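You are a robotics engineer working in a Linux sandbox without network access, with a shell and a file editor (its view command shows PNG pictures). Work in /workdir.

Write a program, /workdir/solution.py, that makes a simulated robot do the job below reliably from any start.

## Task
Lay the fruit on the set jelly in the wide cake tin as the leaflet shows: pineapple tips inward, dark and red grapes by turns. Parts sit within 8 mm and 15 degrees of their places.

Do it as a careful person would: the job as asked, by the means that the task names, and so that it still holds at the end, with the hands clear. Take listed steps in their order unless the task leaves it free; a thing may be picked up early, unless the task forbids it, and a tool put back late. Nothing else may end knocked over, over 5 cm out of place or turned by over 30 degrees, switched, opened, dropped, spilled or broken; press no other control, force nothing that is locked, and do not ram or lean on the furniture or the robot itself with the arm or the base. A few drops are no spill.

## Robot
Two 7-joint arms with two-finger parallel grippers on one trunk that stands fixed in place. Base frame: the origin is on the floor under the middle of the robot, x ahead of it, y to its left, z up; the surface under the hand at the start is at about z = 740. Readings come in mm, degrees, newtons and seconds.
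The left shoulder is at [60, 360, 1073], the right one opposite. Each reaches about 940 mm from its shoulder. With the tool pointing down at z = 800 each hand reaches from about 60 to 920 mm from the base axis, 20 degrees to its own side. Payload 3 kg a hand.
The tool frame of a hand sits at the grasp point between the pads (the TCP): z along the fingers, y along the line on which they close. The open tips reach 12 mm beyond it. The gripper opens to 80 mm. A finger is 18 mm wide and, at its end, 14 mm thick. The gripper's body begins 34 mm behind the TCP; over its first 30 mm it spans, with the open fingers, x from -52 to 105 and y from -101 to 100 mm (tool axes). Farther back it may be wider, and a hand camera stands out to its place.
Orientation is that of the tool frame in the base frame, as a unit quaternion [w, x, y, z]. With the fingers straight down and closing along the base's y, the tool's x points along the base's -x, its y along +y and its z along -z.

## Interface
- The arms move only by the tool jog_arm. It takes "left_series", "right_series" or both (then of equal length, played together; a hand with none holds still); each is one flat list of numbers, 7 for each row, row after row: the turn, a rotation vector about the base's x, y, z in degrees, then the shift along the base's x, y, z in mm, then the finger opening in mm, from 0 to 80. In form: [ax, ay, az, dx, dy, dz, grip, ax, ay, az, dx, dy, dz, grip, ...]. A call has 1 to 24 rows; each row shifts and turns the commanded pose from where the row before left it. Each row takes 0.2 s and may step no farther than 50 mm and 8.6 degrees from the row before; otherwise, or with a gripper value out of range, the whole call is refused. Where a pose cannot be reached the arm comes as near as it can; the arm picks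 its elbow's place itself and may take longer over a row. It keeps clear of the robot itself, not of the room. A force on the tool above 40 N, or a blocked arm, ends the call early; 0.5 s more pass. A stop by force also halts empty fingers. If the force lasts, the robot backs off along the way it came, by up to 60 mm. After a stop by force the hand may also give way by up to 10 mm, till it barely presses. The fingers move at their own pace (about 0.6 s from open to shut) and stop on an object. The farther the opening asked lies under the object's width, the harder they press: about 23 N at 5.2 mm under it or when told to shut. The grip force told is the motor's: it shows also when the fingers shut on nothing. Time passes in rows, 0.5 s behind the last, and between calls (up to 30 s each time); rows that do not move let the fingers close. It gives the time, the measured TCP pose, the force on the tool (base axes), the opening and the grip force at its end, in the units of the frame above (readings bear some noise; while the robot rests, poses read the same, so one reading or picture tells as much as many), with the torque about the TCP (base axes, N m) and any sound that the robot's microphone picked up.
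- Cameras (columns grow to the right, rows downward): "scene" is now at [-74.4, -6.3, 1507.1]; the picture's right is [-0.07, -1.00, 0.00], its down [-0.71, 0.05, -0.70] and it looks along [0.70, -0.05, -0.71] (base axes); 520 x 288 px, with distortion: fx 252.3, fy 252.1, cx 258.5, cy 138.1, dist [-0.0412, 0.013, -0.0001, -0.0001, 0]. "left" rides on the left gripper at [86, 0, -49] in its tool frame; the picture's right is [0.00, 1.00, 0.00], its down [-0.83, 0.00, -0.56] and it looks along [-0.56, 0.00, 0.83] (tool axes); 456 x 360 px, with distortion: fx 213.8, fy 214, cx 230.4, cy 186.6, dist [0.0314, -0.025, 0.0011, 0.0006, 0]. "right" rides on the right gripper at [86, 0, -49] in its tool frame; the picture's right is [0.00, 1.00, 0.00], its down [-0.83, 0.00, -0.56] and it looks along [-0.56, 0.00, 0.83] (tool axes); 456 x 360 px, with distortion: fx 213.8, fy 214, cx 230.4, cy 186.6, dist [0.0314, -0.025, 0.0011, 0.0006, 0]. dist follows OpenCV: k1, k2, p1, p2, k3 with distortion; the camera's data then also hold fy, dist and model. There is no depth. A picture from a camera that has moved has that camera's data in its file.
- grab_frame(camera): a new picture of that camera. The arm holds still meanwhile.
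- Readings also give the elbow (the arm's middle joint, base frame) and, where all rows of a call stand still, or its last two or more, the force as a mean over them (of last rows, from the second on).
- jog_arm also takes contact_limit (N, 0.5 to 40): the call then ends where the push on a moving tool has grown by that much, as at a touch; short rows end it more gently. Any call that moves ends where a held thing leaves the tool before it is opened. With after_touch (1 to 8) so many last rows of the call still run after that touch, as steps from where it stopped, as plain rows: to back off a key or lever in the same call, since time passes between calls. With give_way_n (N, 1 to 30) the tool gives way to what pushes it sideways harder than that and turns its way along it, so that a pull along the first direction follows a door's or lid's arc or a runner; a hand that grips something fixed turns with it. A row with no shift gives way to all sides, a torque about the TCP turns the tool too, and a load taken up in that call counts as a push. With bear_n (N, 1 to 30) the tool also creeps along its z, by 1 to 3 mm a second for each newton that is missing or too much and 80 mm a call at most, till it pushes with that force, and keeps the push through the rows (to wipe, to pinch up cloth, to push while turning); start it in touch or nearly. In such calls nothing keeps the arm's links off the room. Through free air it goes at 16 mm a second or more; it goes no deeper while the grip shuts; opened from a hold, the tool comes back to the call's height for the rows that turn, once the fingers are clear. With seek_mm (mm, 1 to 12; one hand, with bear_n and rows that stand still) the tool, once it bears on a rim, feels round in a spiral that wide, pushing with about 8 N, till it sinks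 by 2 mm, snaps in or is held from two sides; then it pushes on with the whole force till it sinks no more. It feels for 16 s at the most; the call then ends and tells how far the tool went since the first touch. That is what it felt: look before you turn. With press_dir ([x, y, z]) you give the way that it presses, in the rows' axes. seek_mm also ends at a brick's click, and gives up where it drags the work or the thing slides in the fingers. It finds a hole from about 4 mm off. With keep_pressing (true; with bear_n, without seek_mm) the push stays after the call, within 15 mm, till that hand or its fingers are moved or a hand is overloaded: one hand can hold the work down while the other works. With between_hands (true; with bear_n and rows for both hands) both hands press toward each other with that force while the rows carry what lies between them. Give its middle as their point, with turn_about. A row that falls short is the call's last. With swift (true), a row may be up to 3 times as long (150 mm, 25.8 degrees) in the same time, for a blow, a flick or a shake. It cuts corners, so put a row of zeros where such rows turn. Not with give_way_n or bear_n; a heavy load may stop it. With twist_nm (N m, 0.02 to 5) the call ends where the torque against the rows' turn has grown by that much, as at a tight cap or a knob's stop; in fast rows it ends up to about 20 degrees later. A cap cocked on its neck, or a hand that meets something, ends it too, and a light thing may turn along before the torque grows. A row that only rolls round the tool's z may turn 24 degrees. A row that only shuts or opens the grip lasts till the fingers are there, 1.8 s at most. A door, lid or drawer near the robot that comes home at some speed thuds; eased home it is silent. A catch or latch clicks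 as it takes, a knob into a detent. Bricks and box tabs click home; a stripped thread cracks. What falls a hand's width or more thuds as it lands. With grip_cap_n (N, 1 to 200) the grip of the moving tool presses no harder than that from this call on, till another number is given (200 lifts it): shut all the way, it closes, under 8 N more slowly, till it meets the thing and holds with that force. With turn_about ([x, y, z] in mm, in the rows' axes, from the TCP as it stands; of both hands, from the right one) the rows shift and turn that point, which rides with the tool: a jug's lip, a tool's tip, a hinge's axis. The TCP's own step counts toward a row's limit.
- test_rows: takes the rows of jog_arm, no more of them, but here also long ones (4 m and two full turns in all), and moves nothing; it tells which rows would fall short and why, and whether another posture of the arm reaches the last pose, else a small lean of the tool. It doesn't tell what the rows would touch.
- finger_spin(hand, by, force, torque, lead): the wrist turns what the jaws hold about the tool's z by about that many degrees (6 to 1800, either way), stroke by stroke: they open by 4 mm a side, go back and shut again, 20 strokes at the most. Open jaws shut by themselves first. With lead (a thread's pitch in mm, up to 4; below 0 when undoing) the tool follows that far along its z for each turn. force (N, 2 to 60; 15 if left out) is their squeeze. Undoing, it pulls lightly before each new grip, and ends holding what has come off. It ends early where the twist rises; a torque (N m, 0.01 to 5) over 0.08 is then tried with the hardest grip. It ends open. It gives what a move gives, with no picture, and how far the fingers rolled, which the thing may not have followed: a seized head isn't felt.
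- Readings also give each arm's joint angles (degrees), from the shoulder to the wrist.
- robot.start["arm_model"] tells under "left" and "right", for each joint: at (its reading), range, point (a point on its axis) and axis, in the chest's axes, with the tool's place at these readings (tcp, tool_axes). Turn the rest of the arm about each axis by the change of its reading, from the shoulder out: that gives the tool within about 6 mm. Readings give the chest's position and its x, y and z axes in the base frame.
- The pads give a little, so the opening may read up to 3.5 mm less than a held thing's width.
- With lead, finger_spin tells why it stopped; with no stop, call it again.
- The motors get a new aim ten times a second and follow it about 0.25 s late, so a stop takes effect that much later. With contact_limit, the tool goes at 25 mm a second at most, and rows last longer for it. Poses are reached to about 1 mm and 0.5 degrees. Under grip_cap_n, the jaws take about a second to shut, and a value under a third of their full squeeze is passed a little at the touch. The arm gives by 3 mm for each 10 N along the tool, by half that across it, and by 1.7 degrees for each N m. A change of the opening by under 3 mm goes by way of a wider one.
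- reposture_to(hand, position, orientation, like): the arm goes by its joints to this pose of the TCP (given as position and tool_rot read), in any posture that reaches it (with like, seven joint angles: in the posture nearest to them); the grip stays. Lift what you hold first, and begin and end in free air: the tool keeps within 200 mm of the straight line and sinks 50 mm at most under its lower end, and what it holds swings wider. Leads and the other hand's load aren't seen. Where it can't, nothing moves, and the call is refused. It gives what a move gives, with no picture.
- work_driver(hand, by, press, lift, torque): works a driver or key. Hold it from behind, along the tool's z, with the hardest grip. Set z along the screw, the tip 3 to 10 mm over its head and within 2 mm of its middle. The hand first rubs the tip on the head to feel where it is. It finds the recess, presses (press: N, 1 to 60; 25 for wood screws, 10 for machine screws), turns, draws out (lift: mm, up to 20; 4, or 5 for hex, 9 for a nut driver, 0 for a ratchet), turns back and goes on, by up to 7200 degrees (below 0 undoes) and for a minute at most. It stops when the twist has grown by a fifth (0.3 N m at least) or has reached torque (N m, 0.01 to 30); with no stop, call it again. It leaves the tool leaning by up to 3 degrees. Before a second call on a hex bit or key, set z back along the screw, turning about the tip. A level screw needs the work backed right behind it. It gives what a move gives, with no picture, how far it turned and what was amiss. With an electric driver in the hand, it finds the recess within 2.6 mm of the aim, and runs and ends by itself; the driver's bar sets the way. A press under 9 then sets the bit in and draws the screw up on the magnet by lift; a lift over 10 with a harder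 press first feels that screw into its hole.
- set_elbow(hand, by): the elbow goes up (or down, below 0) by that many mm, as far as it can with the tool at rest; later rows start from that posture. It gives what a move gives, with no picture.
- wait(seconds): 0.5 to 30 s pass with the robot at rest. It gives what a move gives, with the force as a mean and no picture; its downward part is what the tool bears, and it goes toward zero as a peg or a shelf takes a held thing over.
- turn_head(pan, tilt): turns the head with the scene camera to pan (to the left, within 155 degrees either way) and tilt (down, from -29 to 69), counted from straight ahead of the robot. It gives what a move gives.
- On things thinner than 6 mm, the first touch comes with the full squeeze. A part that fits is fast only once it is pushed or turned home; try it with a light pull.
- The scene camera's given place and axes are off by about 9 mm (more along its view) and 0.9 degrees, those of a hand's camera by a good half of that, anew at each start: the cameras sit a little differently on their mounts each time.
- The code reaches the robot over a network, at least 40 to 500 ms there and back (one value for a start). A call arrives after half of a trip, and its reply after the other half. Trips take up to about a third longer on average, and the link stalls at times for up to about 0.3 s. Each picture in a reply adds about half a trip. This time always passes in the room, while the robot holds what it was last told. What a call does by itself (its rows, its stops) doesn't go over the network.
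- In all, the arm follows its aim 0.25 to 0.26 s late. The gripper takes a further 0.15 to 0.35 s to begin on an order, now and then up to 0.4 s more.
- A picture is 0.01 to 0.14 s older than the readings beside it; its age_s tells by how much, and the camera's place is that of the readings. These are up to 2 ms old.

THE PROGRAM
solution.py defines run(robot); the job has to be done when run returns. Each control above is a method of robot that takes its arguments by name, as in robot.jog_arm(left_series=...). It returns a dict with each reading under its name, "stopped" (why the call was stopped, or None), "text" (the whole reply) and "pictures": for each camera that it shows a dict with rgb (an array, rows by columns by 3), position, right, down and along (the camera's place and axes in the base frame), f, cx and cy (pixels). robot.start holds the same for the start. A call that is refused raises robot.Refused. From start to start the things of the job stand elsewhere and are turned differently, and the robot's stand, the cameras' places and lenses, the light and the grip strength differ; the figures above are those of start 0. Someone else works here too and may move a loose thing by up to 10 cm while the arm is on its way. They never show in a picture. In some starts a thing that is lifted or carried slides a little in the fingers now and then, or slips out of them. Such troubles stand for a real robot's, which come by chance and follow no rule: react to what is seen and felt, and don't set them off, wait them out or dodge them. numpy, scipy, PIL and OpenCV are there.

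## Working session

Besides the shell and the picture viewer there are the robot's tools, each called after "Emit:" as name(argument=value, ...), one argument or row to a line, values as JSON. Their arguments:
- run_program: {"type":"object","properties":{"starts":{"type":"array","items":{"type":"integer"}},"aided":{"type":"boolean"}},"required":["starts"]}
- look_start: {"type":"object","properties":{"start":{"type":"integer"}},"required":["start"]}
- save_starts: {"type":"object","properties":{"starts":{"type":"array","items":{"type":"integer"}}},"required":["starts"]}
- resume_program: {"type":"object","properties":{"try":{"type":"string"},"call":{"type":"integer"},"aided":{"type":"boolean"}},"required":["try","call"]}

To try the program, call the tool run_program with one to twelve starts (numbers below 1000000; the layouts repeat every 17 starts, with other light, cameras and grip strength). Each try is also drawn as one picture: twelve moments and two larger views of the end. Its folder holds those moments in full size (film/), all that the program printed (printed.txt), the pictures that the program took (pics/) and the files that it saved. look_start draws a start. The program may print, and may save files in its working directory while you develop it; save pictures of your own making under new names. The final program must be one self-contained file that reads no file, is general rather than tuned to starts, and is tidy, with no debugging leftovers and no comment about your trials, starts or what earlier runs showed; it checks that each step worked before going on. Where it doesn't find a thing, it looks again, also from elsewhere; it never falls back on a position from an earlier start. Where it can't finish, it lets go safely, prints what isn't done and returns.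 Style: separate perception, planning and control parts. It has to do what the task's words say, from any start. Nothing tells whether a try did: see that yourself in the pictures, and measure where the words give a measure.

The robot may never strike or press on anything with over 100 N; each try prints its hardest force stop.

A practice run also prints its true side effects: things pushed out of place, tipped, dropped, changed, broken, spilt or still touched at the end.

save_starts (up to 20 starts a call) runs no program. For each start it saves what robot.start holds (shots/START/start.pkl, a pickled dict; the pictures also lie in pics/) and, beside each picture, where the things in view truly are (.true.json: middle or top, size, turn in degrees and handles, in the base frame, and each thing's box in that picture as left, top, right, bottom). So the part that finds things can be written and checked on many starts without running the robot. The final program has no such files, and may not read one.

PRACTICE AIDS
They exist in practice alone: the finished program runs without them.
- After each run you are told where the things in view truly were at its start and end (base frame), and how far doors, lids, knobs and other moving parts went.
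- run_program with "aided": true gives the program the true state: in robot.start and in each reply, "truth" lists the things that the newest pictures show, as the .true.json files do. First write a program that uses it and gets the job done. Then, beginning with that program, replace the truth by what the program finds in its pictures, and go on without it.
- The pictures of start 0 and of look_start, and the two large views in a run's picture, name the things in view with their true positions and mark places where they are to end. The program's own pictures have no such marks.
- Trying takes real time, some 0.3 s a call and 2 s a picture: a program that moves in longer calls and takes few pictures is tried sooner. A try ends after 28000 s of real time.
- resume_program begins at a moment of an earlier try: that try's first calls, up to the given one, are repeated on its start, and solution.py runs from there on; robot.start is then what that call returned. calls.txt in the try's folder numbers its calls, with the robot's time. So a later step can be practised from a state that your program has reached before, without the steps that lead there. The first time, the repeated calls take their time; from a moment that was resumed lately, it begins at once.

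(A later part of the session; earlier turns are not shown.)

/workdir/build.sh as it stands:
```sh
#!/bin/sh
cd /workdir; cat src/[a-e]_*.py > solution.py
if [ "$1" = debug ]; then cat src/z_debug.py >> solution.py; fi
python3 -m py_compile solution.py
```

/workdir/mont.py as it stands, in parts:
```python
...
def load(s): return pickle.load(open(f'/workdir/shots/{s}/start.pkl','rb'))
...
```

```bash
cd /workdir && cat t_plan.py check.py slips.py
```

```text
from tlib import *
import time
def lay(s):
    d=pickle.load(open(f'tmp/lay{s}.pkl','rb'))
    L=S.Layout(d['table'],S.Footing(**d['tin']),S.Footing(**d['leaflet']),[S.Footing(**t) for t in d['trays']],[S.Fruit(S.KINDS[k],m,a) for k,m,a in d['fruit'] if m[1]>-640]); L.trays=L.trays[:2]; L.mark_work_area(); return L
class FA:
    def __init__(s,side): s.side=side; s.pose=S.PARKED[side]; s.load=None
    def can_follow(s,p): return True
def desc(L,g):
    gap=g.pose.position[2]-g.fruit.foot; p=g.pose
    r=S.room(L,[p],S.hand_points(S.width_in_grip(g.held),g.opening),[f for f in L.fruit if f is not g.fruit]); sl=S.arm_slack(g.side,p)
    return g.fruit.kind.name[0]+g.side[0].upper()+('*' if g.for_stopover else '')+(f'/{p.lean:.0f}' if p.lean else '')+(f'b{p.bank:.0f}' if p.bank else '')+(f'o{g.opening:.0f}' if g.opening in(60,80) else '')+(f'^{gap:.0f}' if gap>15 and not p.lean else '')+(f'[{r:.1f},{sl:.0f}]' if r<3 or sl<8 else '')
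class J(S.Job):
    def __init__(j,L):
        j.layout=L; j.arms={h:FA(h) for h in S.SIDES}; j.arm=j.arms['left']; j.stopovers_in_a_row=0; j.failed_grips=[]; j.inspected_with=None; j.out=[]
    def park(j): j.arm.pose=S.PARKED[j.arm.side]
    def inspect_tin(j): j.inspected_with=list(S.open_counts(j.layout))
    def approach(j,g,places,ways):
        j.arm.pose=S.hover(j.layout,g.pose); return j.choose_move([g.fruit],places,ways,[g.side])
    def search(j,k): raise S.CannotFinish('lost')
    def carry(j,g,r):
        L=j.layout; j.out.append(desc(L,g)); f=r.pose.to_base(g.held); L.fruit.remove(g.fruit)
        if g.fruit.tilt>1: j.out[-1]+=f'(t{g.fruit.tilt:.0f}>{f.tilt:.0f}@{r.pose.lean:.0f})'
        if f.tilt<45: f=S.laid_flat(L,f)
        else: f.middle=f.middle+S.Z_AXIS*(L.floor_at(f.middle)-f.foot)
        L.fruit.append(f); j.arm.pose=S.hover(L,r.pose); return f
    def go(j,n=60):
        try:
            for _ in range(n):
                if not j.act(): break
            else: j.out.append('LOOP')
        except S.CannotFinish as e: j.out.append(f'STUCK {e}')
        return j.out
if __name__=='__main__':
  for s in map(int,sys.argv[1:]):
    t0=time.time(); out=J(lay(s)).go()
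    print(s,len(out),' '.join(out),'t%.0f'%(time.time()-t0),flush=True)
"""summary of debug runs: troubles + final errors (from truth in tape if aided, else from END lines)"""
import sys,glob,pickle,re,numpy as np
for pat in sys.argv[1:]:
  for d in sorted(glob.glob(f'/workdir/runs/{pat}*')):
    try: start,tape=pickle.load(open(d+'/tape.pkl','rb'))
    except Exception as e: print(d,'no tape'); continue
    log=open(d+'/log.txt').read().splitlines()
    frames=[r for n,k,r in tape if n=='grab_frame' and isinstance(r,dict) and r.get('truth')]
    out=''
    if frames:
        T={}
        for r in frames[-3:]:
            for t in r['truth']: T[(t['name'],tuple(t['centre']))]=t
        T=list(T.values()); tin=[t for t in T if t['name'].startswith('wide')][-1]; c=np.array(tin['centre'][:2])
        pa=float([l for l in log if 'END table' in l][0].split()[-1])
        spec={'hull':(0,[0]),'pine':(75,range(30,360,60)),'kiwi':(72,range(0,360,60)),'dark':(72,(0,120,240)),'red ':(72,(60,180,300))}
        for k,(r,bs) in spec.items():
            F=[t for t in T if t['name'][:4]==k]; e=[];a=[]
            for t in F:
                b=min(bs,key=lambda b:np.linalg.norm(c+r*np.array([np.cos(np.radians(b+pa)),np.sin(np.radians(b+pa))])-t['centre'][:2]))
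                e.append(np.linalg.norm(c+r*np.array([np.cos(np.radians(b+pa)),np.sin(np.radians(b+pa))])-t['centre'][:2]))
                a.append(max(t['tilt'] if k not in('pine','kiwi') else min(t['tilt'],180-t['tilt']),abs((t['yaw']-b-pa+180)%360-180) if k=='pine' else 0))
            out+=f" {k}{len(F)}:{max(e,default=-1):.1f}/{max(a,default=0):.0f}"
        out+=f" tinyaw {tin['yaw']:.0f} pat {pa:.0f}"
    print(d.split('/')[-1],out,'| laid',sum('LAID' in l for l in log),'studies',sum('> study' in l for l in log),'inspect',sum('> inspect_tin' in l for l in log),'stopovers',sum('LAID' in l and 'stopover' in l for l in log))
    last=None
    for l in log:
        m=re.match(r'\[ *(\d+) +[\d.]+\] ! (\w+) (.*)',l)
        if m and (m[1],m[3])!=last: print('    ',m[1],m[2],m[3][:100]); last=(m[1],m[3])
        if 'REFUSED' in l or 'Traceback' in l or ('STOP' in l and ': touch' not in l): print('    ',l[:230])
import sys,re,glob
for d in sorted(glob.glob(f'runs/{sys.argv[1]}*')):
    log=open(d+'/log.txt').read().splitlines(); k=0
    for i,l in enumerate(log):
        if '] > take' in l: t=i
        if re.search(r'! (take|deliver|set_down) .*(slipped|did not get|met some|did not come)',l) and not re.search(r'! (take|deliver|set_down)',log[i-1]):
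            k+=1
            if k>int(sys.argv[2]): break
            g=re.sub(r'yaw|tilt|s0\.\d+|\.\d|Grip','',log[t].split('take ')[1])
            print(d[-2:],l[1:5],g,[re.search(r' w (\d+)',x)[1] for x in log[t:i] if ' jog ' in x][-5:],l.split()[-2:][0])
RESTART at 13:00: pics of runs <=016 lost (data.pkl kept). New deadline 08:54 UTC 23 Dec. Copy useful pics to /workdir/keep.
Exp 016: grape stable at tilt 100,135,162,180; strawberry on side 107; wedge on end/side 90. Grip lean -28 -> release +50 (78 deg) rights strawberry, wedge; grape needs 2+ steps. Grape dropped on flat table stays upright 9/9.
Design: single view = glance (confirm/refine only); study(point) = 3 views + multi-view review (6-DOF), strays first, clear-the-way fallback.
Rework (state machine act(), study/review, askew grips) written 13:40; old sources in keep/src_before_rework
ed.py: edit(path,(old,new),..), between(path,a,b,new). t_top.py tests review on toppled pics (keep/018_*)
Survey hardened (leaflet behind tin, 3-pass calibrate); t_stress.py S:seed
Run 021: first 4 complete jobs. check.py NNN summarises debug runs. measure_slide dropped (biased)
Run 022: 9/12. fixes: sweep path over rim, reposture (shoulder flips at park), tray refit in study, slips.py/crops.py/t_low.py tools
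```

```bash
cd /workdir && sed -i 's/s.load=None$/s.load=None; s.shoulder_twist=0/' t_plan.py && ./build.sh debug && export OMP_NUM_THREADS=1 && (timeout 550 python3 t_plan.py 0 2 4 6 8 10 12 14 16 > tmp/p0.txt 2>&1 &  timeout 550 python3 t_plan.py 1 3 5 7 9 11 13 15 > tmp/p1.txt 2>&1; wait); cat tmp/p0.txt tmp/p1.txt
```

```text
0 19 sL/30[14.5,2] pL pL pL pL pL pL/-12 kL kR kR kR kR kR/30 dL dL^21 dL/20 rL rR rR/-12 t9
2 20 sL pL pL pL pL pL pL kL kL kL kR kR kR/30 dR dR dL*/45 dL rL rR rR t8
4 19 sL pL pL pL/10 pL/10 pL/10 pL^21 kL kL kL kR kR/10 kR/-12 dL dL dL/-12 rL rR/20 rR/10 t7
6 20 sL pL pL pL/10 pL/10 pL^21 pL*/51[0.9,10] pL kL kL kR kR kR^21 kR^21 dR dL dL rL rL rR t16
8 20 sL/20 pL pL pL pL pL/-12 pL^21 kL kL kR kR kR kR*/51b-7o80 kR dL dL dL rL rL rR t10
10 21 sL[2.1,96] pL pL pL pL/10 pL*o60 pL pL*/45o60 pL kL kL kL kL kL kR/-12 dL dL/30 dL/30[51.2,4] rL rR rL/-12 t17
12 21 sL pL pL pL pL/10 pL* pL pL*/-12b-7o60 pL kL kL kR kR kR/30 kL^21 dL dL dL/30 rL rL rR t12
14 20 sL*/38o60 sL pL pL pL pL pL/-12 pL/30 kL kL kL kL kR kR/30 dL dL dL/-12 rR rR rR^21 t11
16 20 sL pL pL pL pL pL/10 pL/-12 kL kL kL kL kL/-12 kR* kL dL dL dL rL rR rR/-12 t5
1 20 sL/20 pL pL pL pL pL pL/10[2.7,43] kL kL kL kR kR kR^21 dL dL dL*/45 dL rL rL rR/10 t9
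3 19 sL pL pL pL pL pL pL kL kL kL kL kL kL/-12 dL dL dL/30[8.5,0] rL rL rR/30 t9
5 20 sL/-12 pL pL pL pL pL/10 pL*/45 pL kL kL kL kR kR/20 kL^21 dL dL dL rL rL/-12 rR/20 t11
7 19 sL/-12 pL pL pL pL pL/10 pL^21 kL kR kR kR kR^21 kR^21 dL dL/-12 dL/-12 rL rL rR t8
9 20 sL/-12 pL pL pL pL pL pL/30 kL kL kL kR kR^21 kR*/45 kR dL dL dL rL rR rR t9
11 20 sL pL pL pL pL/10 pL/20 pL^21 kL kL kL kR kR kR*b7^19 kL dL dL dL rL rR rR t8
13 19 sL/30 pL pL pL pL/-12 pL/10 pL/10 kL kL kL kL kR/10 kL/30 dL dL dL rL rR/30 rL^21 t7
15 21 sL pL pL pL pL pL^21 pL*/45o60 pL kL kL kL kR kL/-12 kR* kL dL dL dL rL rR/-12 rR/30 t9
```

Emit:
run_program(
  starts=[37,44,45,46,35],
  aided=true,
)

```text
start 37: the program ran to its end; ended at 993 s after 542 calls; force stops 0; side effects: none; picture: runs/023_start37/film.png
truly, at the start (base frame, mm): wide cake tin middle [650.0, 310.0, 759.0], turned -92.0 degrees; pineapple wedge middle [656.0, 741.0, 747.0], turned -30.0 degrees; kiwi round middle [558.0, -1.0, 750.0], turned -57.0 degrees; pineapple wedge middle [547.0, 771.0, 747.0], turned 30.0 degrees; kiwi round middle [430.0, 19.0, 746.0], turned 102.0 degrees; pineapple wedge middle [365.0, 470.0, 747.0], turned -150.0 degrees; kiwi round middle [758.0, -51.0, 750.0], turned -111.0 degrees; pineapple wedge middle [478.0, 355.0, 747.0], turned -126.0 degrees; kiwi round middle [607.0, -114.0, 746.0], turned 1.0 degrees; pineapple wedge middle [619.0, 647.0, 751.0], turned 95.0 degrees; kiwi round middle [764.0, 79.0, 750.0], turned -1.0 degrees; pineapple wedge middle [620.0, 566.0, 751.0], turned -8.0 degrees; kiwi round middle [667.0, 112.0, 750.0], turned -139.0 degrees; dark grape half middle [868.0, 583.0, 748.0], turned 21.0 degrees; red grape half middle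 [484.0, 91.0, 748.0], turned -37.0 degrees; dark grape half middle [721.0, 736.0, 748.0], turned -68.0 degrees
truly, at the end (base frame, mm): wide cake tin middle [650.0, 310.0, 759.0], turned -92.0 degrees; pineapple wedge middle [687.0, 246.0, 763.0], turned -62.0 degrees; kiwi round middle [588.0, 273.0, 762.0], turned -108.0 degrees; pineapple wedge middle [687.0, 376.0, 763.0], turned 60.0 degrees; kiwi round middle [713.0, 274.0, 762.0], turned 82.0 degrees; pineapple wedge middle [574.0, 311.0, 763.0], turned -180.0 degrees; kiwi round middle [653.0, 239.0, 762.0], turned 106.0 degrees; pineapple wedge middle [614.0, 247.0, 763.0], turned -119.0 degrees; kiwi round middle [713.0, 346.0, 762.0], turned 21.0 degrees; pineapple wedge middle [613.0, 375.0, 763.0], turned 121.0 degrees; kiwi round middle [652.0, 380.0, 762.0], turned -10.0 degrees; pineapple wedge middle [727.0, 310.0, 763.0], turned 0.0 degrees; kiwi round middle [589.0, 345.0, 762.0], turned -129.0 degrees; dark grape half middle [650.0, 238.0, 776.0], turned -89.0 degrees; red grape half middle [650.0, 380.0, 776.0], turned -27.0 degrees; dark grape half middle [711.0, 345.0, 776.0], turned -29.0 degrees
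Looking again: the pineapple wedge does not show as expected.
Looking again: the pineapple wedge does not show as expected.
Looking again: the pineapple wedge has slipped out.
Looking again: the kiwi round has slipped out.
Looking again: the kiwi round has slipped out.
The fruit lies in the tin as the leaflet shows.
calls 540 time 992 cpu 70

start 44: the program ran to its end; ended at 878 s after 509 calls; force stops 0; side effects: none; picture: runs/023_start44/film.png
truly, at the start (base frame, mm): wide cake tin middle [647.0, 191.0, 759.0], turned -92.0 degrees; pineapple wedge middle [751.0, 431.0, 751.0], turned 49.0 degrees; kiwi round middle [437.0, 7.0, 746.0], turned 150.0 degrees; pineapple wedge middle [504.0, 377.0, 747.0], turned 123.0 degrees; kiwi round middle [430.0, -158.0, 746.0], turned 177.0 degrees; pineapple wedge middle [447.0, 339.0, 747.0], turned 73.0 degrees; kiwi round middle [546.0, -220.0, 746.0], turned 91.0 degrees; pineapple wedge middle [656.0, 485.0, 751.0], turned 67.0 degrees; kiwi round middle [595.0, -23.0, 750.0], turned -168.0 degrees; pineapple wedge middle [691.0, 650.0, 747.0], turned 38.0 degrees; kiwi round middle [662.0, -80.0, 750.0], turned 14.0 degrees; pineapple wedge middle [903.0, 468.0, 747.0], turned -167.0 degrees; kiwi round middle [822.0, -92.0, 746.0], turned -10.0 degrees; dark grape half middle [561.0, 482.0, 752.0], turned 82.0 degrees; red grape half middle [724.0, 19.0, 752.0], turned -60.0 degrees; dark grape half middle [867.0, 595.0, 748.0], turned 94.0 degrees
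truly, at the end (base frame, mm): wide cake tin middle [647.0, 191.0, 759.0], turned -92.0 degrees; pineapple wedge middle [610.0, 256.0, 763.0], turned 120.0 degrees; kiwi round middle [710.0, 155.0, 762.0], turned -180.0 degrees; pineapple wedge middle [571.0, 191.0, 763.0], turned 178.0 degrees; kiwi round middle [585.0, 228.0, 762.0], turned 177.0 degrees; pineapple wedge middle [724.0, 191.0, 763.0], turned -2.0 degrees; kiwi round middle [710.0, 228.0, 762.0], turned -169.0 degrees; pineapple wedge middle [684.0, 129.0, 763.0], turned -61.0 degrees; kiwi round middle [646.0, 117.0, 762.0], turned -167.0 degrees; pineapple wedge middle [685.0, 257.0, 763.0], turned 60.0 degrees; kiwi round middle [645.0, 260.0, 762.0], turned 14.0 degrees; pineapple wedge middle [608.0, 125.0, 763.0], turned -119.0 degrees; kiwi round middle [582.0, 157.0, 762.0], turned -50.0 degrees; dark grape half middle [647.0, 120.0, 776.0], turned 83.0 degrees; red grape half middle [585.0, 154.0, 776.0], turned -50.0 degrees; dark grape half middle [582.0, 226.0, 776.0], turned 88.0 degrees
Looking again: the pineapple wedge does not show as expected.
Looking again: the pineapple wedge does not show as expected.
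Looking again: the pineapple wedge does not show as expected.
Looking again: the fingers did not get the dark grape half.
The fruit lies in the tin as the leaflet shows.
calls 507 time 878 cpu 86

start 45: the program ran to its end; ended at 860 s after 551 calls; force stops 0; side effects: none; picture: runs/023_start45/film.png
truly, at the start (base frame, mm): wide cake tin middle [650.0, 101.0, 759.0], turned 93.0 degrees; pineapple wedge middle [595.0, 290.0, 751.0], turned 44.0 degrees; kiwi round middle [802.0, -320.0, 746.0], turned 77.0 degrees; pineapple wedge middle [376.0, 344.0, 747.0], turned 128.0 degrees; kiwi round middle [461.0, -206.0, 746.0], turned 32.0 degrees; pineapple wedge middle [761.0, 276.0, 751.0], turned 16.0 degrees; kiwi round middle [480.0, -86.0, 746.0], turned -53.0 degrees; pineapple wedge middle [534.0, 506.0, 747.0], turned 33.0 degrees; kiwi round middle [613.0, -88.0, 750.0], turned 62.0 degrees; pineapple wedge middle [452.0, 381.0, 747.0], turned -59.0 degrees; kiwi round middle [712.0, -124.0, 750.0], turned -152.0 degrees; pineapple wedge middle [820.0, 514.0, 747.0], turned 47.0 degrees; kiwi round middle [769.0, -249.0, 750.0], turned 5.0 degrees; dark grape half middle [726.0, 530.0, 748.0], turned -14.0 degrees; red grape half middle [438.0, -1.0, 748.0], turned -50.0 degrees; dark grape half middle [638.0, 379.0, 752.0], turned 87.0 degrees
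truly, at the end (base frame, mm): wide cake tin middle [650.0, 101.0, 759.0], turned 93.0 degrees; pineapple wedge middle [726.0, 100.0, 763.0], turned 3.0 degrees; kiwi round middle [586.0, 64.0, 762.0], turned 37.0 degrees; pineapple wedge middle [612.0, 167.0, 763.0], turned 119.0 degrees; kiwi round middle [588.0, 135.0, 762.0], turned 21.0 degrees; pineapple wedge middle [614.0, 37.0, 763.0], turned -121.0 degrees; kiwi round middle [712.0, 138.0, 762.0], turned -63.0 degrees; pineapple wedge middle [686.0, 166.0, 763.0], turned 60.0 degrees; kiwi round middle [651.0, 28.0, 762.0], turned 132.0 degrees; pineapple wedge middle [689.0, 36.0, 763.0], turned -61.0 degrees; kiwi round middle [649.0, 172.0, 762.0], turned -51.0 degrees; pineapple wedge middle [576.0, 102.0, 763.0], turned 180.0 degrees; kiwi round middle [711.0, 66.0, 762.0], turned 125.0 degrees; dark grape half middle [713.0, 135.0, 776.0], turned 46.0 degrees; red grape half middle [587.0, 65.0, 776.0], turned -50.0 degrees; dark grape half middle [587.0, 138.0, 776.0], turned 147.0 degrees
Looking again: the pineapple wedge has slipped out.
Looking again: the pineapple wedge has slipped out.
Looking again: the kiwi round does not show as expected.
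Looking again: the kiwi round has slipped out.
Looking again: it is not sure how the kiwi round lies.
The fruit lies in the tin as the leaflet shows.
calls 549 time 860 cpu 68

start 46: the program ran to its end; ended at 1003 s after 529 calls; force stops 0; side effects: none; picture: runs/023_start46/film.png
truly, at the start (base frame, mm): wide cake tin middle [655.0, 194.0, 759.0], turned -93.0 degrees; pineapple wedge middle [676.0, 413.0, 751.0], turned -173.0 degrees; kiwi round middle [632.0, -122.0, 750.0], turned 42.0 degrees; pineapple wedge middle [869.0, 535.0, 747.0], turned -53.0 degrees; kiwi round middle [554.0, -152.0, 750.0], turned -83.0 degrees; pineapple wedge middle [504.0, 469.0, 747.0], turned -102.0 degrees; kiwi round middle [755.0, -78.0, 750.0], turned -153.0 degrees; pineapple wedge middle [739.0, 406.0, 751.0], turned 81.0 degrees; kiwi round middle [852.0, -76.0, 746.0], turned 89.0 degrees; pineapple wedge middle [495.0, 611.0, 747.0], turned 45.0 degrees; kiwi round middle [448.0, -127.0, 746.0], turned 92.0 degrees; pineapple wedge middle [621.0, 639.0, 747.0], turned -45.0 degrees; kiwi round middle [779.0, -259.0, 746.0], turned -128.0 degrees; red grape half middle [726.0, -156.0, 752.0], turned 175.0 degrees; dark grape half middle [751.0, 474.0, 752.0], turned -107.0 degrees; red grape half middle [431.0, 73.0, 748.0], turned 42.0 degrees
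truly, at the end (base frame, mm): wide cake tin middle [656.0, 194.0, 759.0], turned -93.0 degrees; pineapple wedge middle [581.0, 193.0, 763.0], turned 180.0 degrees; kiwi round middle [657.0, 121.0, 762.0], turned 42.0 degrees; pineapple wedge middle [731.0, 192.0, 763.0], turned 0.0 degrees; kiwi round middle [717.0, 230.0, 762.0], turned -142.0 degrees; pineapple wedge middle [618.0, 129.0, 763.0], turned -117.0 degrees; kiwi round middle [593.0, 229.0, 762.0], turned -62.0 degrees; pineapple wedge middle [618.0, 257.0, 763.0], turned 120.0 degrees; kiwi round middle [719.0, 158.0, 762.0], turned 119.0 degrees; pineapple wedge middle [693.0, 260.0, 763.0], turned 58.0 degrees; kiwi round middle [655.0, 264.0, 762.0], turned 112.0 degrees; pineapple wedge middle [693.0, 128.0, 763.0], turned -60.0 degrees; kiwi round middle [593.0, 157.0, 762.0], turned 172.0 degrees; dark grape half middle [656.0, 121.0, 776.0], turned -15.0 degrees; red grape half middle [593.0, 159.0, 776.0], turned -165.0 degrees; dark grape half middle [594.0, 230.0, 776.0], turned -67.0 degrees
Looking again: the pineapple wedge has slipped out.
Looking again: it is not sure how the pineapple wedge lies.
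Looking again: the pineapple wedge does not show as expected.
Looking again: the fingers did not get the pineapple wedge.
Looking again: it is not sure how the pineapple wedge lies.
The fruit lies in the tin as the leaflet shows.
calls 527 time 1002 cpu 75

start 35: the program ran to its end; ended at 844 s after 484 calls; force stops 0; side effects: none; picture: runs/023_start35/film.png
truly, at the start (base frame, mm): wide cake tin middle [635.0, 150.0, 759.0], turned -90.0 degrees; pineapple wedge middle [561.0, 596.0, 747.0], turned -124.0 degrees; kiwi round middle [452.0, 3.0, 746.0], turned -47.0 degrees; pineapple wedge middle [431.0, 480.0, 747.0], turned -141.0 degrees; kiwi round middle [670.0, -320.0, 746.0], turned 42.0 degrees; pineapple wedge middle [776.0, 356.0, 751.0], turned 166.0 degrees; kiwi round middle [762.0, -24.0, 750.0], turned 50.0 degrees; pineapple wedge middle [439.0, 340.0, 747.0], turned -92.0 degrees; kiwi round middle [642.0, -101.0, 750.0], turned 156.0 degrees; pineapple wedge middle [686.0, 602.0, 747.0], turned 88.0 degrees; kiwi round middle [774.0, -171.0, 750.0], turned -154.0 degrees; pineapple wedge middle [730.0, 422.0, 751.0], turned 18.0 degrees; kiwi round middle [498.0, -133.0, 746.0], turned 80.0 degrees; dark grape half middle [673.0, 506.0, 752.0], turned 64.0 degrees; red grape half middle [572.0, -36.0, 752.0], turned 104.0 degrees; dark grape half middle [550.0, 395.0, 752.0], turned 59.0 degrees
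truly, at the end (base frame, mm): wide cake tin middle [635.0, 150.0, 759.0], turned -90.0 degrees; pineapple wedge middle [597.0, 84.0, 763.0], turned -120.0 degrees; kiwi round middle [698.0, 115.0, 762.0], turned 13.0 degrees; pineapple wedge middle [561.0, 150.0, 763.0], turned 178.0 degrees; kiwi round middle [571.0, 186.0, 762.0], turned 132.0 degrees; pineapple wedge middle [674.0, 85.0, 763.0], turned -61.0 degrees; kiwi round middle [695.0, 186.0, 762.0], turned -9.0 degrees; pineapple wedge middle [597.0, 217.0, 763.0], turned 117.0 degrees; kiwi round middle [637.0, 79.0, 762.0], turned 166.0 degrees; pineapple wedge middle [671.0, 214.0, 763.0], turned 64.0 degrees; kiwi round middle [572.0, 114.0, 762.0], turned 116.0 degrees; pineapple wedge middle [712.0, 152.0, 763.0], turned -3.0 degrees; kiwi round middle [635.0, 223.0, 762.0], turned 50.0 degrees; dark grape half middle [575.0, 188.0, 776.0], turned 53.0 degrees; red grape half middle [697.0, 114.0, 776.0], turned 73.0 degrees; dark grape half middle [632.0, 78.0, 776.0], turned 59.0 degrees
Looking again: the kiwi round does not show as expected.
The fruit lies in the tin as the leaflet shows.
calls 482 time 844 cpu 64
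```

```bash
cd /workdir && cp -r runs/023_* keep/ && python3 check.py 023; grep -n "reposture\|unwind\|REFUSED" runs/023*/log.txt | head; python3 - <<'E'
import pickle,glob
for d in sorted(glob.glob('/workdir/runs/023*')):
    s,t=pickle.load(open(d+'/tape.pkl','rb'))
    print(d,[(i,n, r['text'][:150] if isinstance(r,dict) else r) for i,(n,k,r) in enumerate(t) if n in('reposture_to',)], sum(n=='wait' for n,k,r in t))
E
```

```text
023_start35  hull0:-1.0/0 pine6:2.8/4 kiwi6:2.4/0 dark2:3.1/0 red 1:0.4/0 tinyaw -90 pat -90 | laid 22 studies 1 inspect 6 stopovers 3
     251 approach the kiwi round does not show as expected
023_start37  hull0:-1.0/0 pine6:2.5/2 kiwi6:3.2/0 dark2:1.7/0 red 1:2.0/0 tinyaw -92 pat -90 | laid 21 studies 5 inspect 6 stopovers 1
     176 approach the pineapple wedge does not show as expected
     189 approach the pineapple wedge does not show as expected
     [ 208   381.8]    jog left 4 [655.0, 739.9, 831.9] w 19.1 F [0.4, 0.5, 0.3] STOP stopped in row 4 (left hand): the held thing left the tool
     209 take the pineapple wedge has slipped out
     [ 318   575.0]    jog left 4 [764.6, 76.8, 830.7] w 24.4 F [-0.6, 0.1, -0.2] STOP stopped in row 4 (left hand): the held thing left the tool
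     319 take the kiwi round has slipped out
     [ 369   670.4]    jog left 9 [720.1, 56.8, 831.6] w 31.1 F [0.1, 2.2, 1.8] STOP stopped in row 5 (left hand): the held thing left the tool
     370 deliver the kiwi round has slipped out
     [ 459   830.7]    jog left 4 [653.6, 574.9, 758.3] w 18.9 F [0.7, 0.1, -0.1] STOP stopped in row 3 (left hand): the held thing left the tool
023_start44  hull0:-1.0/0 pine6:3.0/2 kiwi6:3.6/0 dark2:2.8/0 red 1:1.1/0 tinyaw -92 pat -90 | laid 21 studies 4 inspect 6 stopovers 2
     112 approach the pineapple wedge does not show as expected
     156 approach the pineapple wedge does not show as expected
     184 approach the pineapple wedge does not show as expected
     392 take the fingers did not get the dark grape half
023_start45  hull0:-1.0/0 pine6:1.8/3 kiwi6:2.0/0 dark2:2.1/0 red 1:0.6/0 tinyaw 93 pat -90 | laid 20 studies 5 inspect 7 stopovers 1
     [ 105   172.5]    jog left 11 [743.7, 309.6, 827.7] w 17.0 F [-0.4, 0.5, -0.5] STOP stopped in row 8 (left hand): the held thing left the tool
     106 deliver the pineapple wedge has slipped out
     [ 219   348.1]    jog left 9 [667.3, 262.8, 832.2] w 16.1 F [-0.6, -0.7, 0.4] STOP stopped in row 5 (left hand): the held thing left the tool
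     220 deliver the pineapple wedge has slipped out
     274 approach the kiwi round does not show as expected
     [ 326   504.2]    jog right 10 [592.3, 56.9, 828.7] w 32.0 F [-0.1, 0.4, -0.9] STOP stopped in row 10 (right hand): the held thing left the tool
     327 deliver the kiwi round has slipped out
     363 deliver it is not sure how the kiwi round lies
023_start46  hull0:-1.0/0 pine6:2.0/3 kiwi6:2.2/0 dark2:1.0/0 red 1:1.2/0 tinyaw -93 pat -90 | laid 19 studies 6 inspect 6 stopovers 0
     [ 133   257.2]    jog left 4 [620.6, 638.1, 830.3] w 18.2 F [-0.3, 0.8, -0.2] STOP stopped in row 4 (left hand): the held thing left the tool
     134 take the pineapple wedge has slipped out
     159 deliver it is not sure how the pineapple wedge lies
     202 approach the pineapple wedge does not show as expected
     220 take the fingers did not get the pineapple wedge
     271 deliver it is not sure how the pineapple wedge lies
/workdir/runs/023_start35 [(44, 'reposture_to', 'time: 71.8\nleft_position: [351.6, 449.3, 1000.2]\nleft_tool_rot: [0.0, 0.001, 1.0, 0.0]\nleft_force: [-0.3, 0.1, -0.3]\nleft_wrist_torque: [0.0, 0.02, -0'), (481, 'reposture_to', 'time: 844.2\nleft_position: [348.6, 449.5, 1000.7]\nleft_tool_rot: [-0.001, -0.002, 1.0, -0.001]\nleft_force: [0.3, -0.5, 0.0]\nleft_wrist_torque: [0.03, ')] 0
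/workdir/runs/023_start37 [(44, 'reposture_to', 'time: 79.4\nleft_position: [351.1, 450.2, 997.8]\nleft_tool_rot: [0.0, -0.001, 1.0, 0.0]\nleft_force: [-0.2, -0.5, 0.9]\nleft_wrist_torque: [-0.02, 0.0, 0'), (527, 'reposture_to', 'time: 962.4\nleft_position: [353.0, 451.9, 1000.7]\nleft_tool_rot: [-0.002, -0.002, 1.0, -0.004]\nleft_force: [0.2, 0.8, 0.3]\nleft_wrist_torque: [-0.05, '), (539, 'reposture_to', 'time: 992.5\nleft_position: [350.1, 448.9, 1000.5]\nleft_tool_rot: [0.003, -0.002, 1.0, 0.003]\nleft_force: [0.7, -0.1, 1.0]\nleft_wrist_torque: [0.01, 0.')] 3
/workdir/runs/023_start44 [(44, 'reposture_to', 'time: 72.3\nleft_position: [352.1, 451.2, 999.1]\nleft_tool_rot: [0.0, 0.0, 1.0, 0.0]\nleft_force: [0.8, -0.7, -0.2]\nleft_wrist_torque: [0.01, 0.03, -0.0'), (357, 'reposture_to', 'time: 610.4\nleft_position: [350.5, 450.4, 998.9]\nleft_tool_rot: [-0.002, 0.002, 1.0, 0.001]\nleft_force: [-1.0, 0.4, 0.8]\nleft_wrist_torque: [0.0, 0.02'), (506, 'reposture_to', 'time: 877.5\nleft_position: [348.1, 449.7, 999.8]\nleft_tool_rot: [0.001, -0.001, 1.0, -0.001]\nleft_force: [-0.1, 0.1, 0.2]\nleft_wrist_torque: [-0.01, 0')] 0
/workdir/runs/023_start45 [(1, 'reposture_to', 'time: 7.0\nleft_position: [351.2, 448.1, 1000.8]\nleft_tool_rot: [0.0, 0.0, 1.0, 0.0]\nleft_force: [-0.1, 0.0, 0.3]\nleft_wrist_torque: [0.02, 0.02, -0.01'), (45, 'reposture_to', 'time: 70.9\nleft_position: [349.8, 448.8, 1002.0]\nleft_tool_rot: [0.0, 0.001, 1.0, -0.001]\nleft_force: [0.1, -0.3, -0.4]\nleft_wrist_torque: [0.01, -0.0'), (329, 'reposture_to', 'time: 515.5\nleft_position: [349.3, 451.6, 1000.5]\nleft_tool_rot: [-0.002, 0.004, 1.0, -0.001]\nleft_force: [0.2, 0.4, 0.0]\nleft_wrist_torque: [0.01, 0.'), (390, 'reposture_to', 'time: 610.4\nleft_position: [353.0, 450.1, 1000.9]\nleft_tool_rot: [0.001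, 0.0, 1.0, -0.003]\nleft_force: [0.0, 0.2, -0.3]\nleft_wrist_torque: [0.0, -0.02'), (504, 'reposture_to', 'time: 784.6\nleft_position: [349.7, 451.4, 1000.3]\nleft_tool_rot: [0.003, -0.004, 1.0, -0.003]\nleft_force: [0.2, 0.2, -0.7]\nleft_wrist_torque: [-0.04, '), (548, 'reposture_to', 'time: 860.0\nleft_position: [351.6, 449.6, 1000.5]\nleft_tool_rot: [0.003, -0.002, 1.0, 0.001]\nleft_force: [1.0, -0.2, -0.1]\nleft_wrist_torque: [0.01, 0')] 3
/workdir/runs/023_start46 [(44, 'reposture_to', 'time: 81.1\nleft_position: [350.9, 449.1, 998.7]\nleft_tool_rot: [0.0, 0.0, 1.0, 0.0]\nleft_force: [0.1, 0.1, -0.5]\nleft_wrist_torque: [-0.01, -0.01, 0.0'), (337, 'reposture_to', 'time: 633.2\nleft_position: [349.5, 450.1, 999.1]\nleft_tool_rot: [0.001, -0.001, 1.0, -0.001]\nleft_force: [-0.9, 0.4, -0.9]\nleft_wrist_torque: [-0.01, '), (498, 'reposture_to', 'time: 941.5\nleft_position: [350.2, 450.5, 999.9]\nleft_tool_rot: [0.002, -0.001, 1.0, 0.002]\nleft_force: [0.2, -0.1, -0.7]\nleft_wrist_torque: [0.0, 0.0'), (526, 'reposture_to', 'time: 1002.4\nleft_position: [349.6, 448.5, 1000.6]\nleft_tool_rot: [0.004, 0.0, 1.0, -0.001]\nleft_force: [-1.1, -0.4, 0.1]\nleft_wrist_torque: [-0.02, 0')] 1
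```

View /workdir/runs/023_start44/film.png

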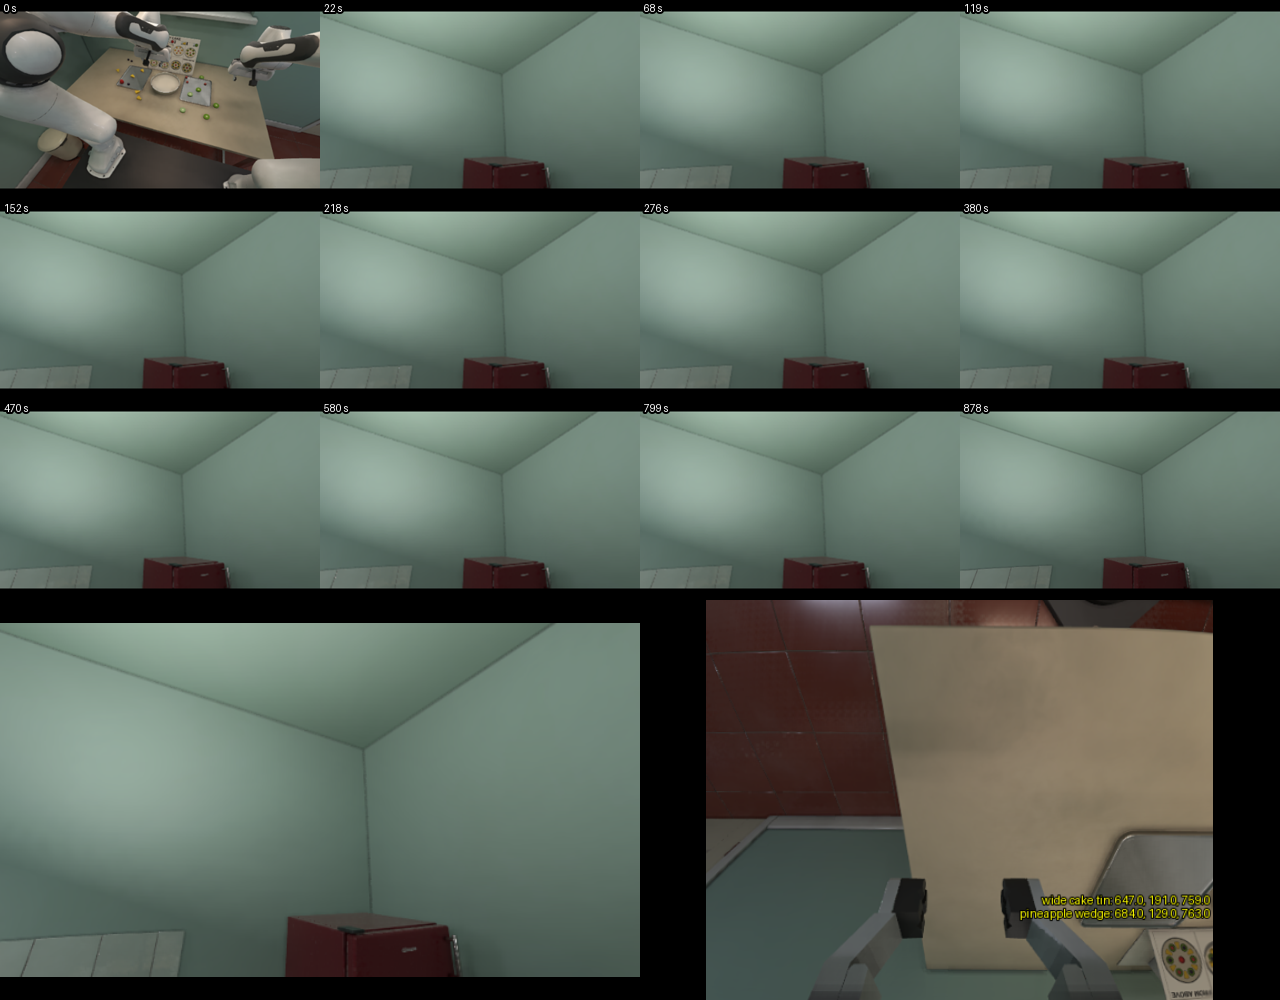

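```bash
cd /workdir && awk -F'[][]' '{n=$2+0} n>=450 && n<=470' runs/023_start37/log.txt | cut -c1-220; ls runs/023_start44/pics | tail -6
```

```text
[ 450   817.9]    jog left 4 [649.8, 578.9, 831.3] w 32.6 F [0.0, 0.2, -0.4] 
[ 451   817.9]    TRUTH dark grape half (653.0, 576.0, 752.0) 21.0 0
[ 451   817.9]    confirm True dark[650.2, 578.7, 752.2] yaw -0 tilt 0 s0.00 -> dark[653.1, 576.1, 752.2] yaw -0 tilt 0 s0.97
[ 451   817.9] < deliver dark[653.1, 576.1, 752.2] yaw -0 tilt 0 s0.97
[ 451   817.9] LAID dark[653.1, 576.1, 752.2] yaw -0 tilt 0 s0.97 want Place([649.8, 579.4, 744.2] -90 stopover) misfit 0.58
[ 451   817.9] > move_one [dark[653.1, 576.1, 752.2] yaw -0 tilt 0 s0.97]
[ 453   817.9] < choose_move [Grip(left dark[653.1, 576.1, 752.2] yaw -0 tilt 0 s0.97 P[653.1, 576.1, 758.7] y120 l0 b0 open 37.0 stop False), Release(Place([649.8, 237.4, 768.2] -90) P[649.8, 237.4, 782.7] y10 l0 b-0 op
[ 453   817.9] > approach Grip(left dark[653.1, 576.1, 752.2] yaw -0 tilt 0 s0.97 P[653.1, 576.1, 758.7] y120 l0 b0 open 37.0 stop False) [Place([649.8, 237.4, 768.2] -90)] [False, True]
[ 454   821.4]    jog left 8 [653.3, 576.2, 829.8] w 36.6 F [0.1, 0.7, 0.0] 
[ 455   821.4]    confirm True dark[653.1, 576.1, 752.2] yaw -0 tilt 0 s0.97 -> dark[653.1, 576.1, 752.2] yaw -0 tilt 0 s0.99
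[ 457   821.4] < choose_move [Grip(left dark[653.1, 576.1, 752.2] yaw -0 tilt 0 s0.99 P[653.1, 576.1, 758.7] y120 l0 b0 open 37.0 stop False), Release(Place([649.8, 237.4, 768.2] -90) P[649.8, 237.4, 782.7] y10 l0 b-0 op
[ 457   821.4] < approach [Grip(left dark[653.1, 576.1, 752.2] yaw -0 tilt 0 s0.99 P[653.1, 576.1, 758.7] y120 l0 b0 open 37.0 stop False), Release(Place([649.8, 237.4, 768.2] -90) P[649.8, 237.4, 782.7] y10 l0 b-0 open 
[ 457   821.4] > take Grip(left dark[653.1, 576.1, 752.2] yaw -0 tilt 0 s0.99 P[653.1, 576.1, 758.7] y120 l0 b0 open 37.0 stop False)
[ 458   826.8]    jog left 6 [653.5, 574.9, 758.0] w 36.6 F [-0.4, -0.4, -0.2] 
[ 459   830.7]    jog left 4 [653.6, 574.9, 758.3] w 18.9 F [0.7, 0.1, -0.1] STOP stopped in row 3 (left hand): the held thing left the tool
[ 460   832.3]    jog left 4 [651.7, 575.2, 829.9] w 19.2 F [0.0, -0.2, 0.3] 
[ 460   832.3] > deliver Release(Place([649.8, 237.4, 768.2] -90) P[649.8, 237.4, 782.7] y10 l0 b-0 open 33.0) False
[ 461   836.3]    jog left 16 [652.7, 238.2, 830.3] w 19.2 F [0.2, -1.4, 1.1] 
[ 462   836.3]    TRUTH dark grape half (654.0, 238.0, 823.0) -89.0 5
[ 462   836.3] > set_down Release(Place([649.8, 237.4, 768.2] -90) P[649.8, 237.4, 782.7] y10 l0 b-0 open 33.0)
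[ 463   838.1]    jog left 2 [649.9, 236.7, 829.1] w 19.2 F [-0.5, -1.0, 0.4] 
[ 464   842.0]    jog left 12 [649.2, 237.8, 783.8] w 19.2 F [-0.4, 0.6, 0.5] STOP stopped in row 9 (left hand): touch
[ 465   844.0]    jog left 4 [649.1, 237.8, 783.8] w 32.9 F [-0.3, 0.5, -0.8] 
[ 465   844.0] < set_down dark[649.2, 237.8, 776.2] yaw -110 tilt 0 s0.00
[ 466   845.4]    jog left 3 [648.6, 237.6, 829.9] w 32.9 F [-0.4, 0.4, -0.2] 
[ 467   845.4]    TRUTH kiwi round (653.0, 239.0, 762.0) 106.0 180
[ 467   845.4]    TRUTH dark grape half (650.0, 238.0, 776.0) -89.0 0
[ 467   845.4]    confirm True dark[649.2, 237.8, 776.2] yaw -110 tilt 0 s0.00 -> dark[650.2, 237.4, 776.2] yaw -110 tilt 0 s0.93
[ 467   845.4] < deliver dark[650.2, 237.4, 776.2] yaw -110 tilt 0 s0.93
[ 467   845.4] LAID dark[650.2, 237.4, 776.2] yaw -110 tilt 0 s0.93 want Place([649.8, 237.4, 768.2] -90) misfit 0.05
[ 467   845.4] > inspect_tin
[ 467   845.4] > find_tin
[ 469   848.3]    jog left 6 [627.6, 291.0, 878.1] w 79.9 F [0.0, -0.1, -0.3] 
548_left.json
548_left.png
551_left.json
551_left.png
554_left.json
554_left.png
```

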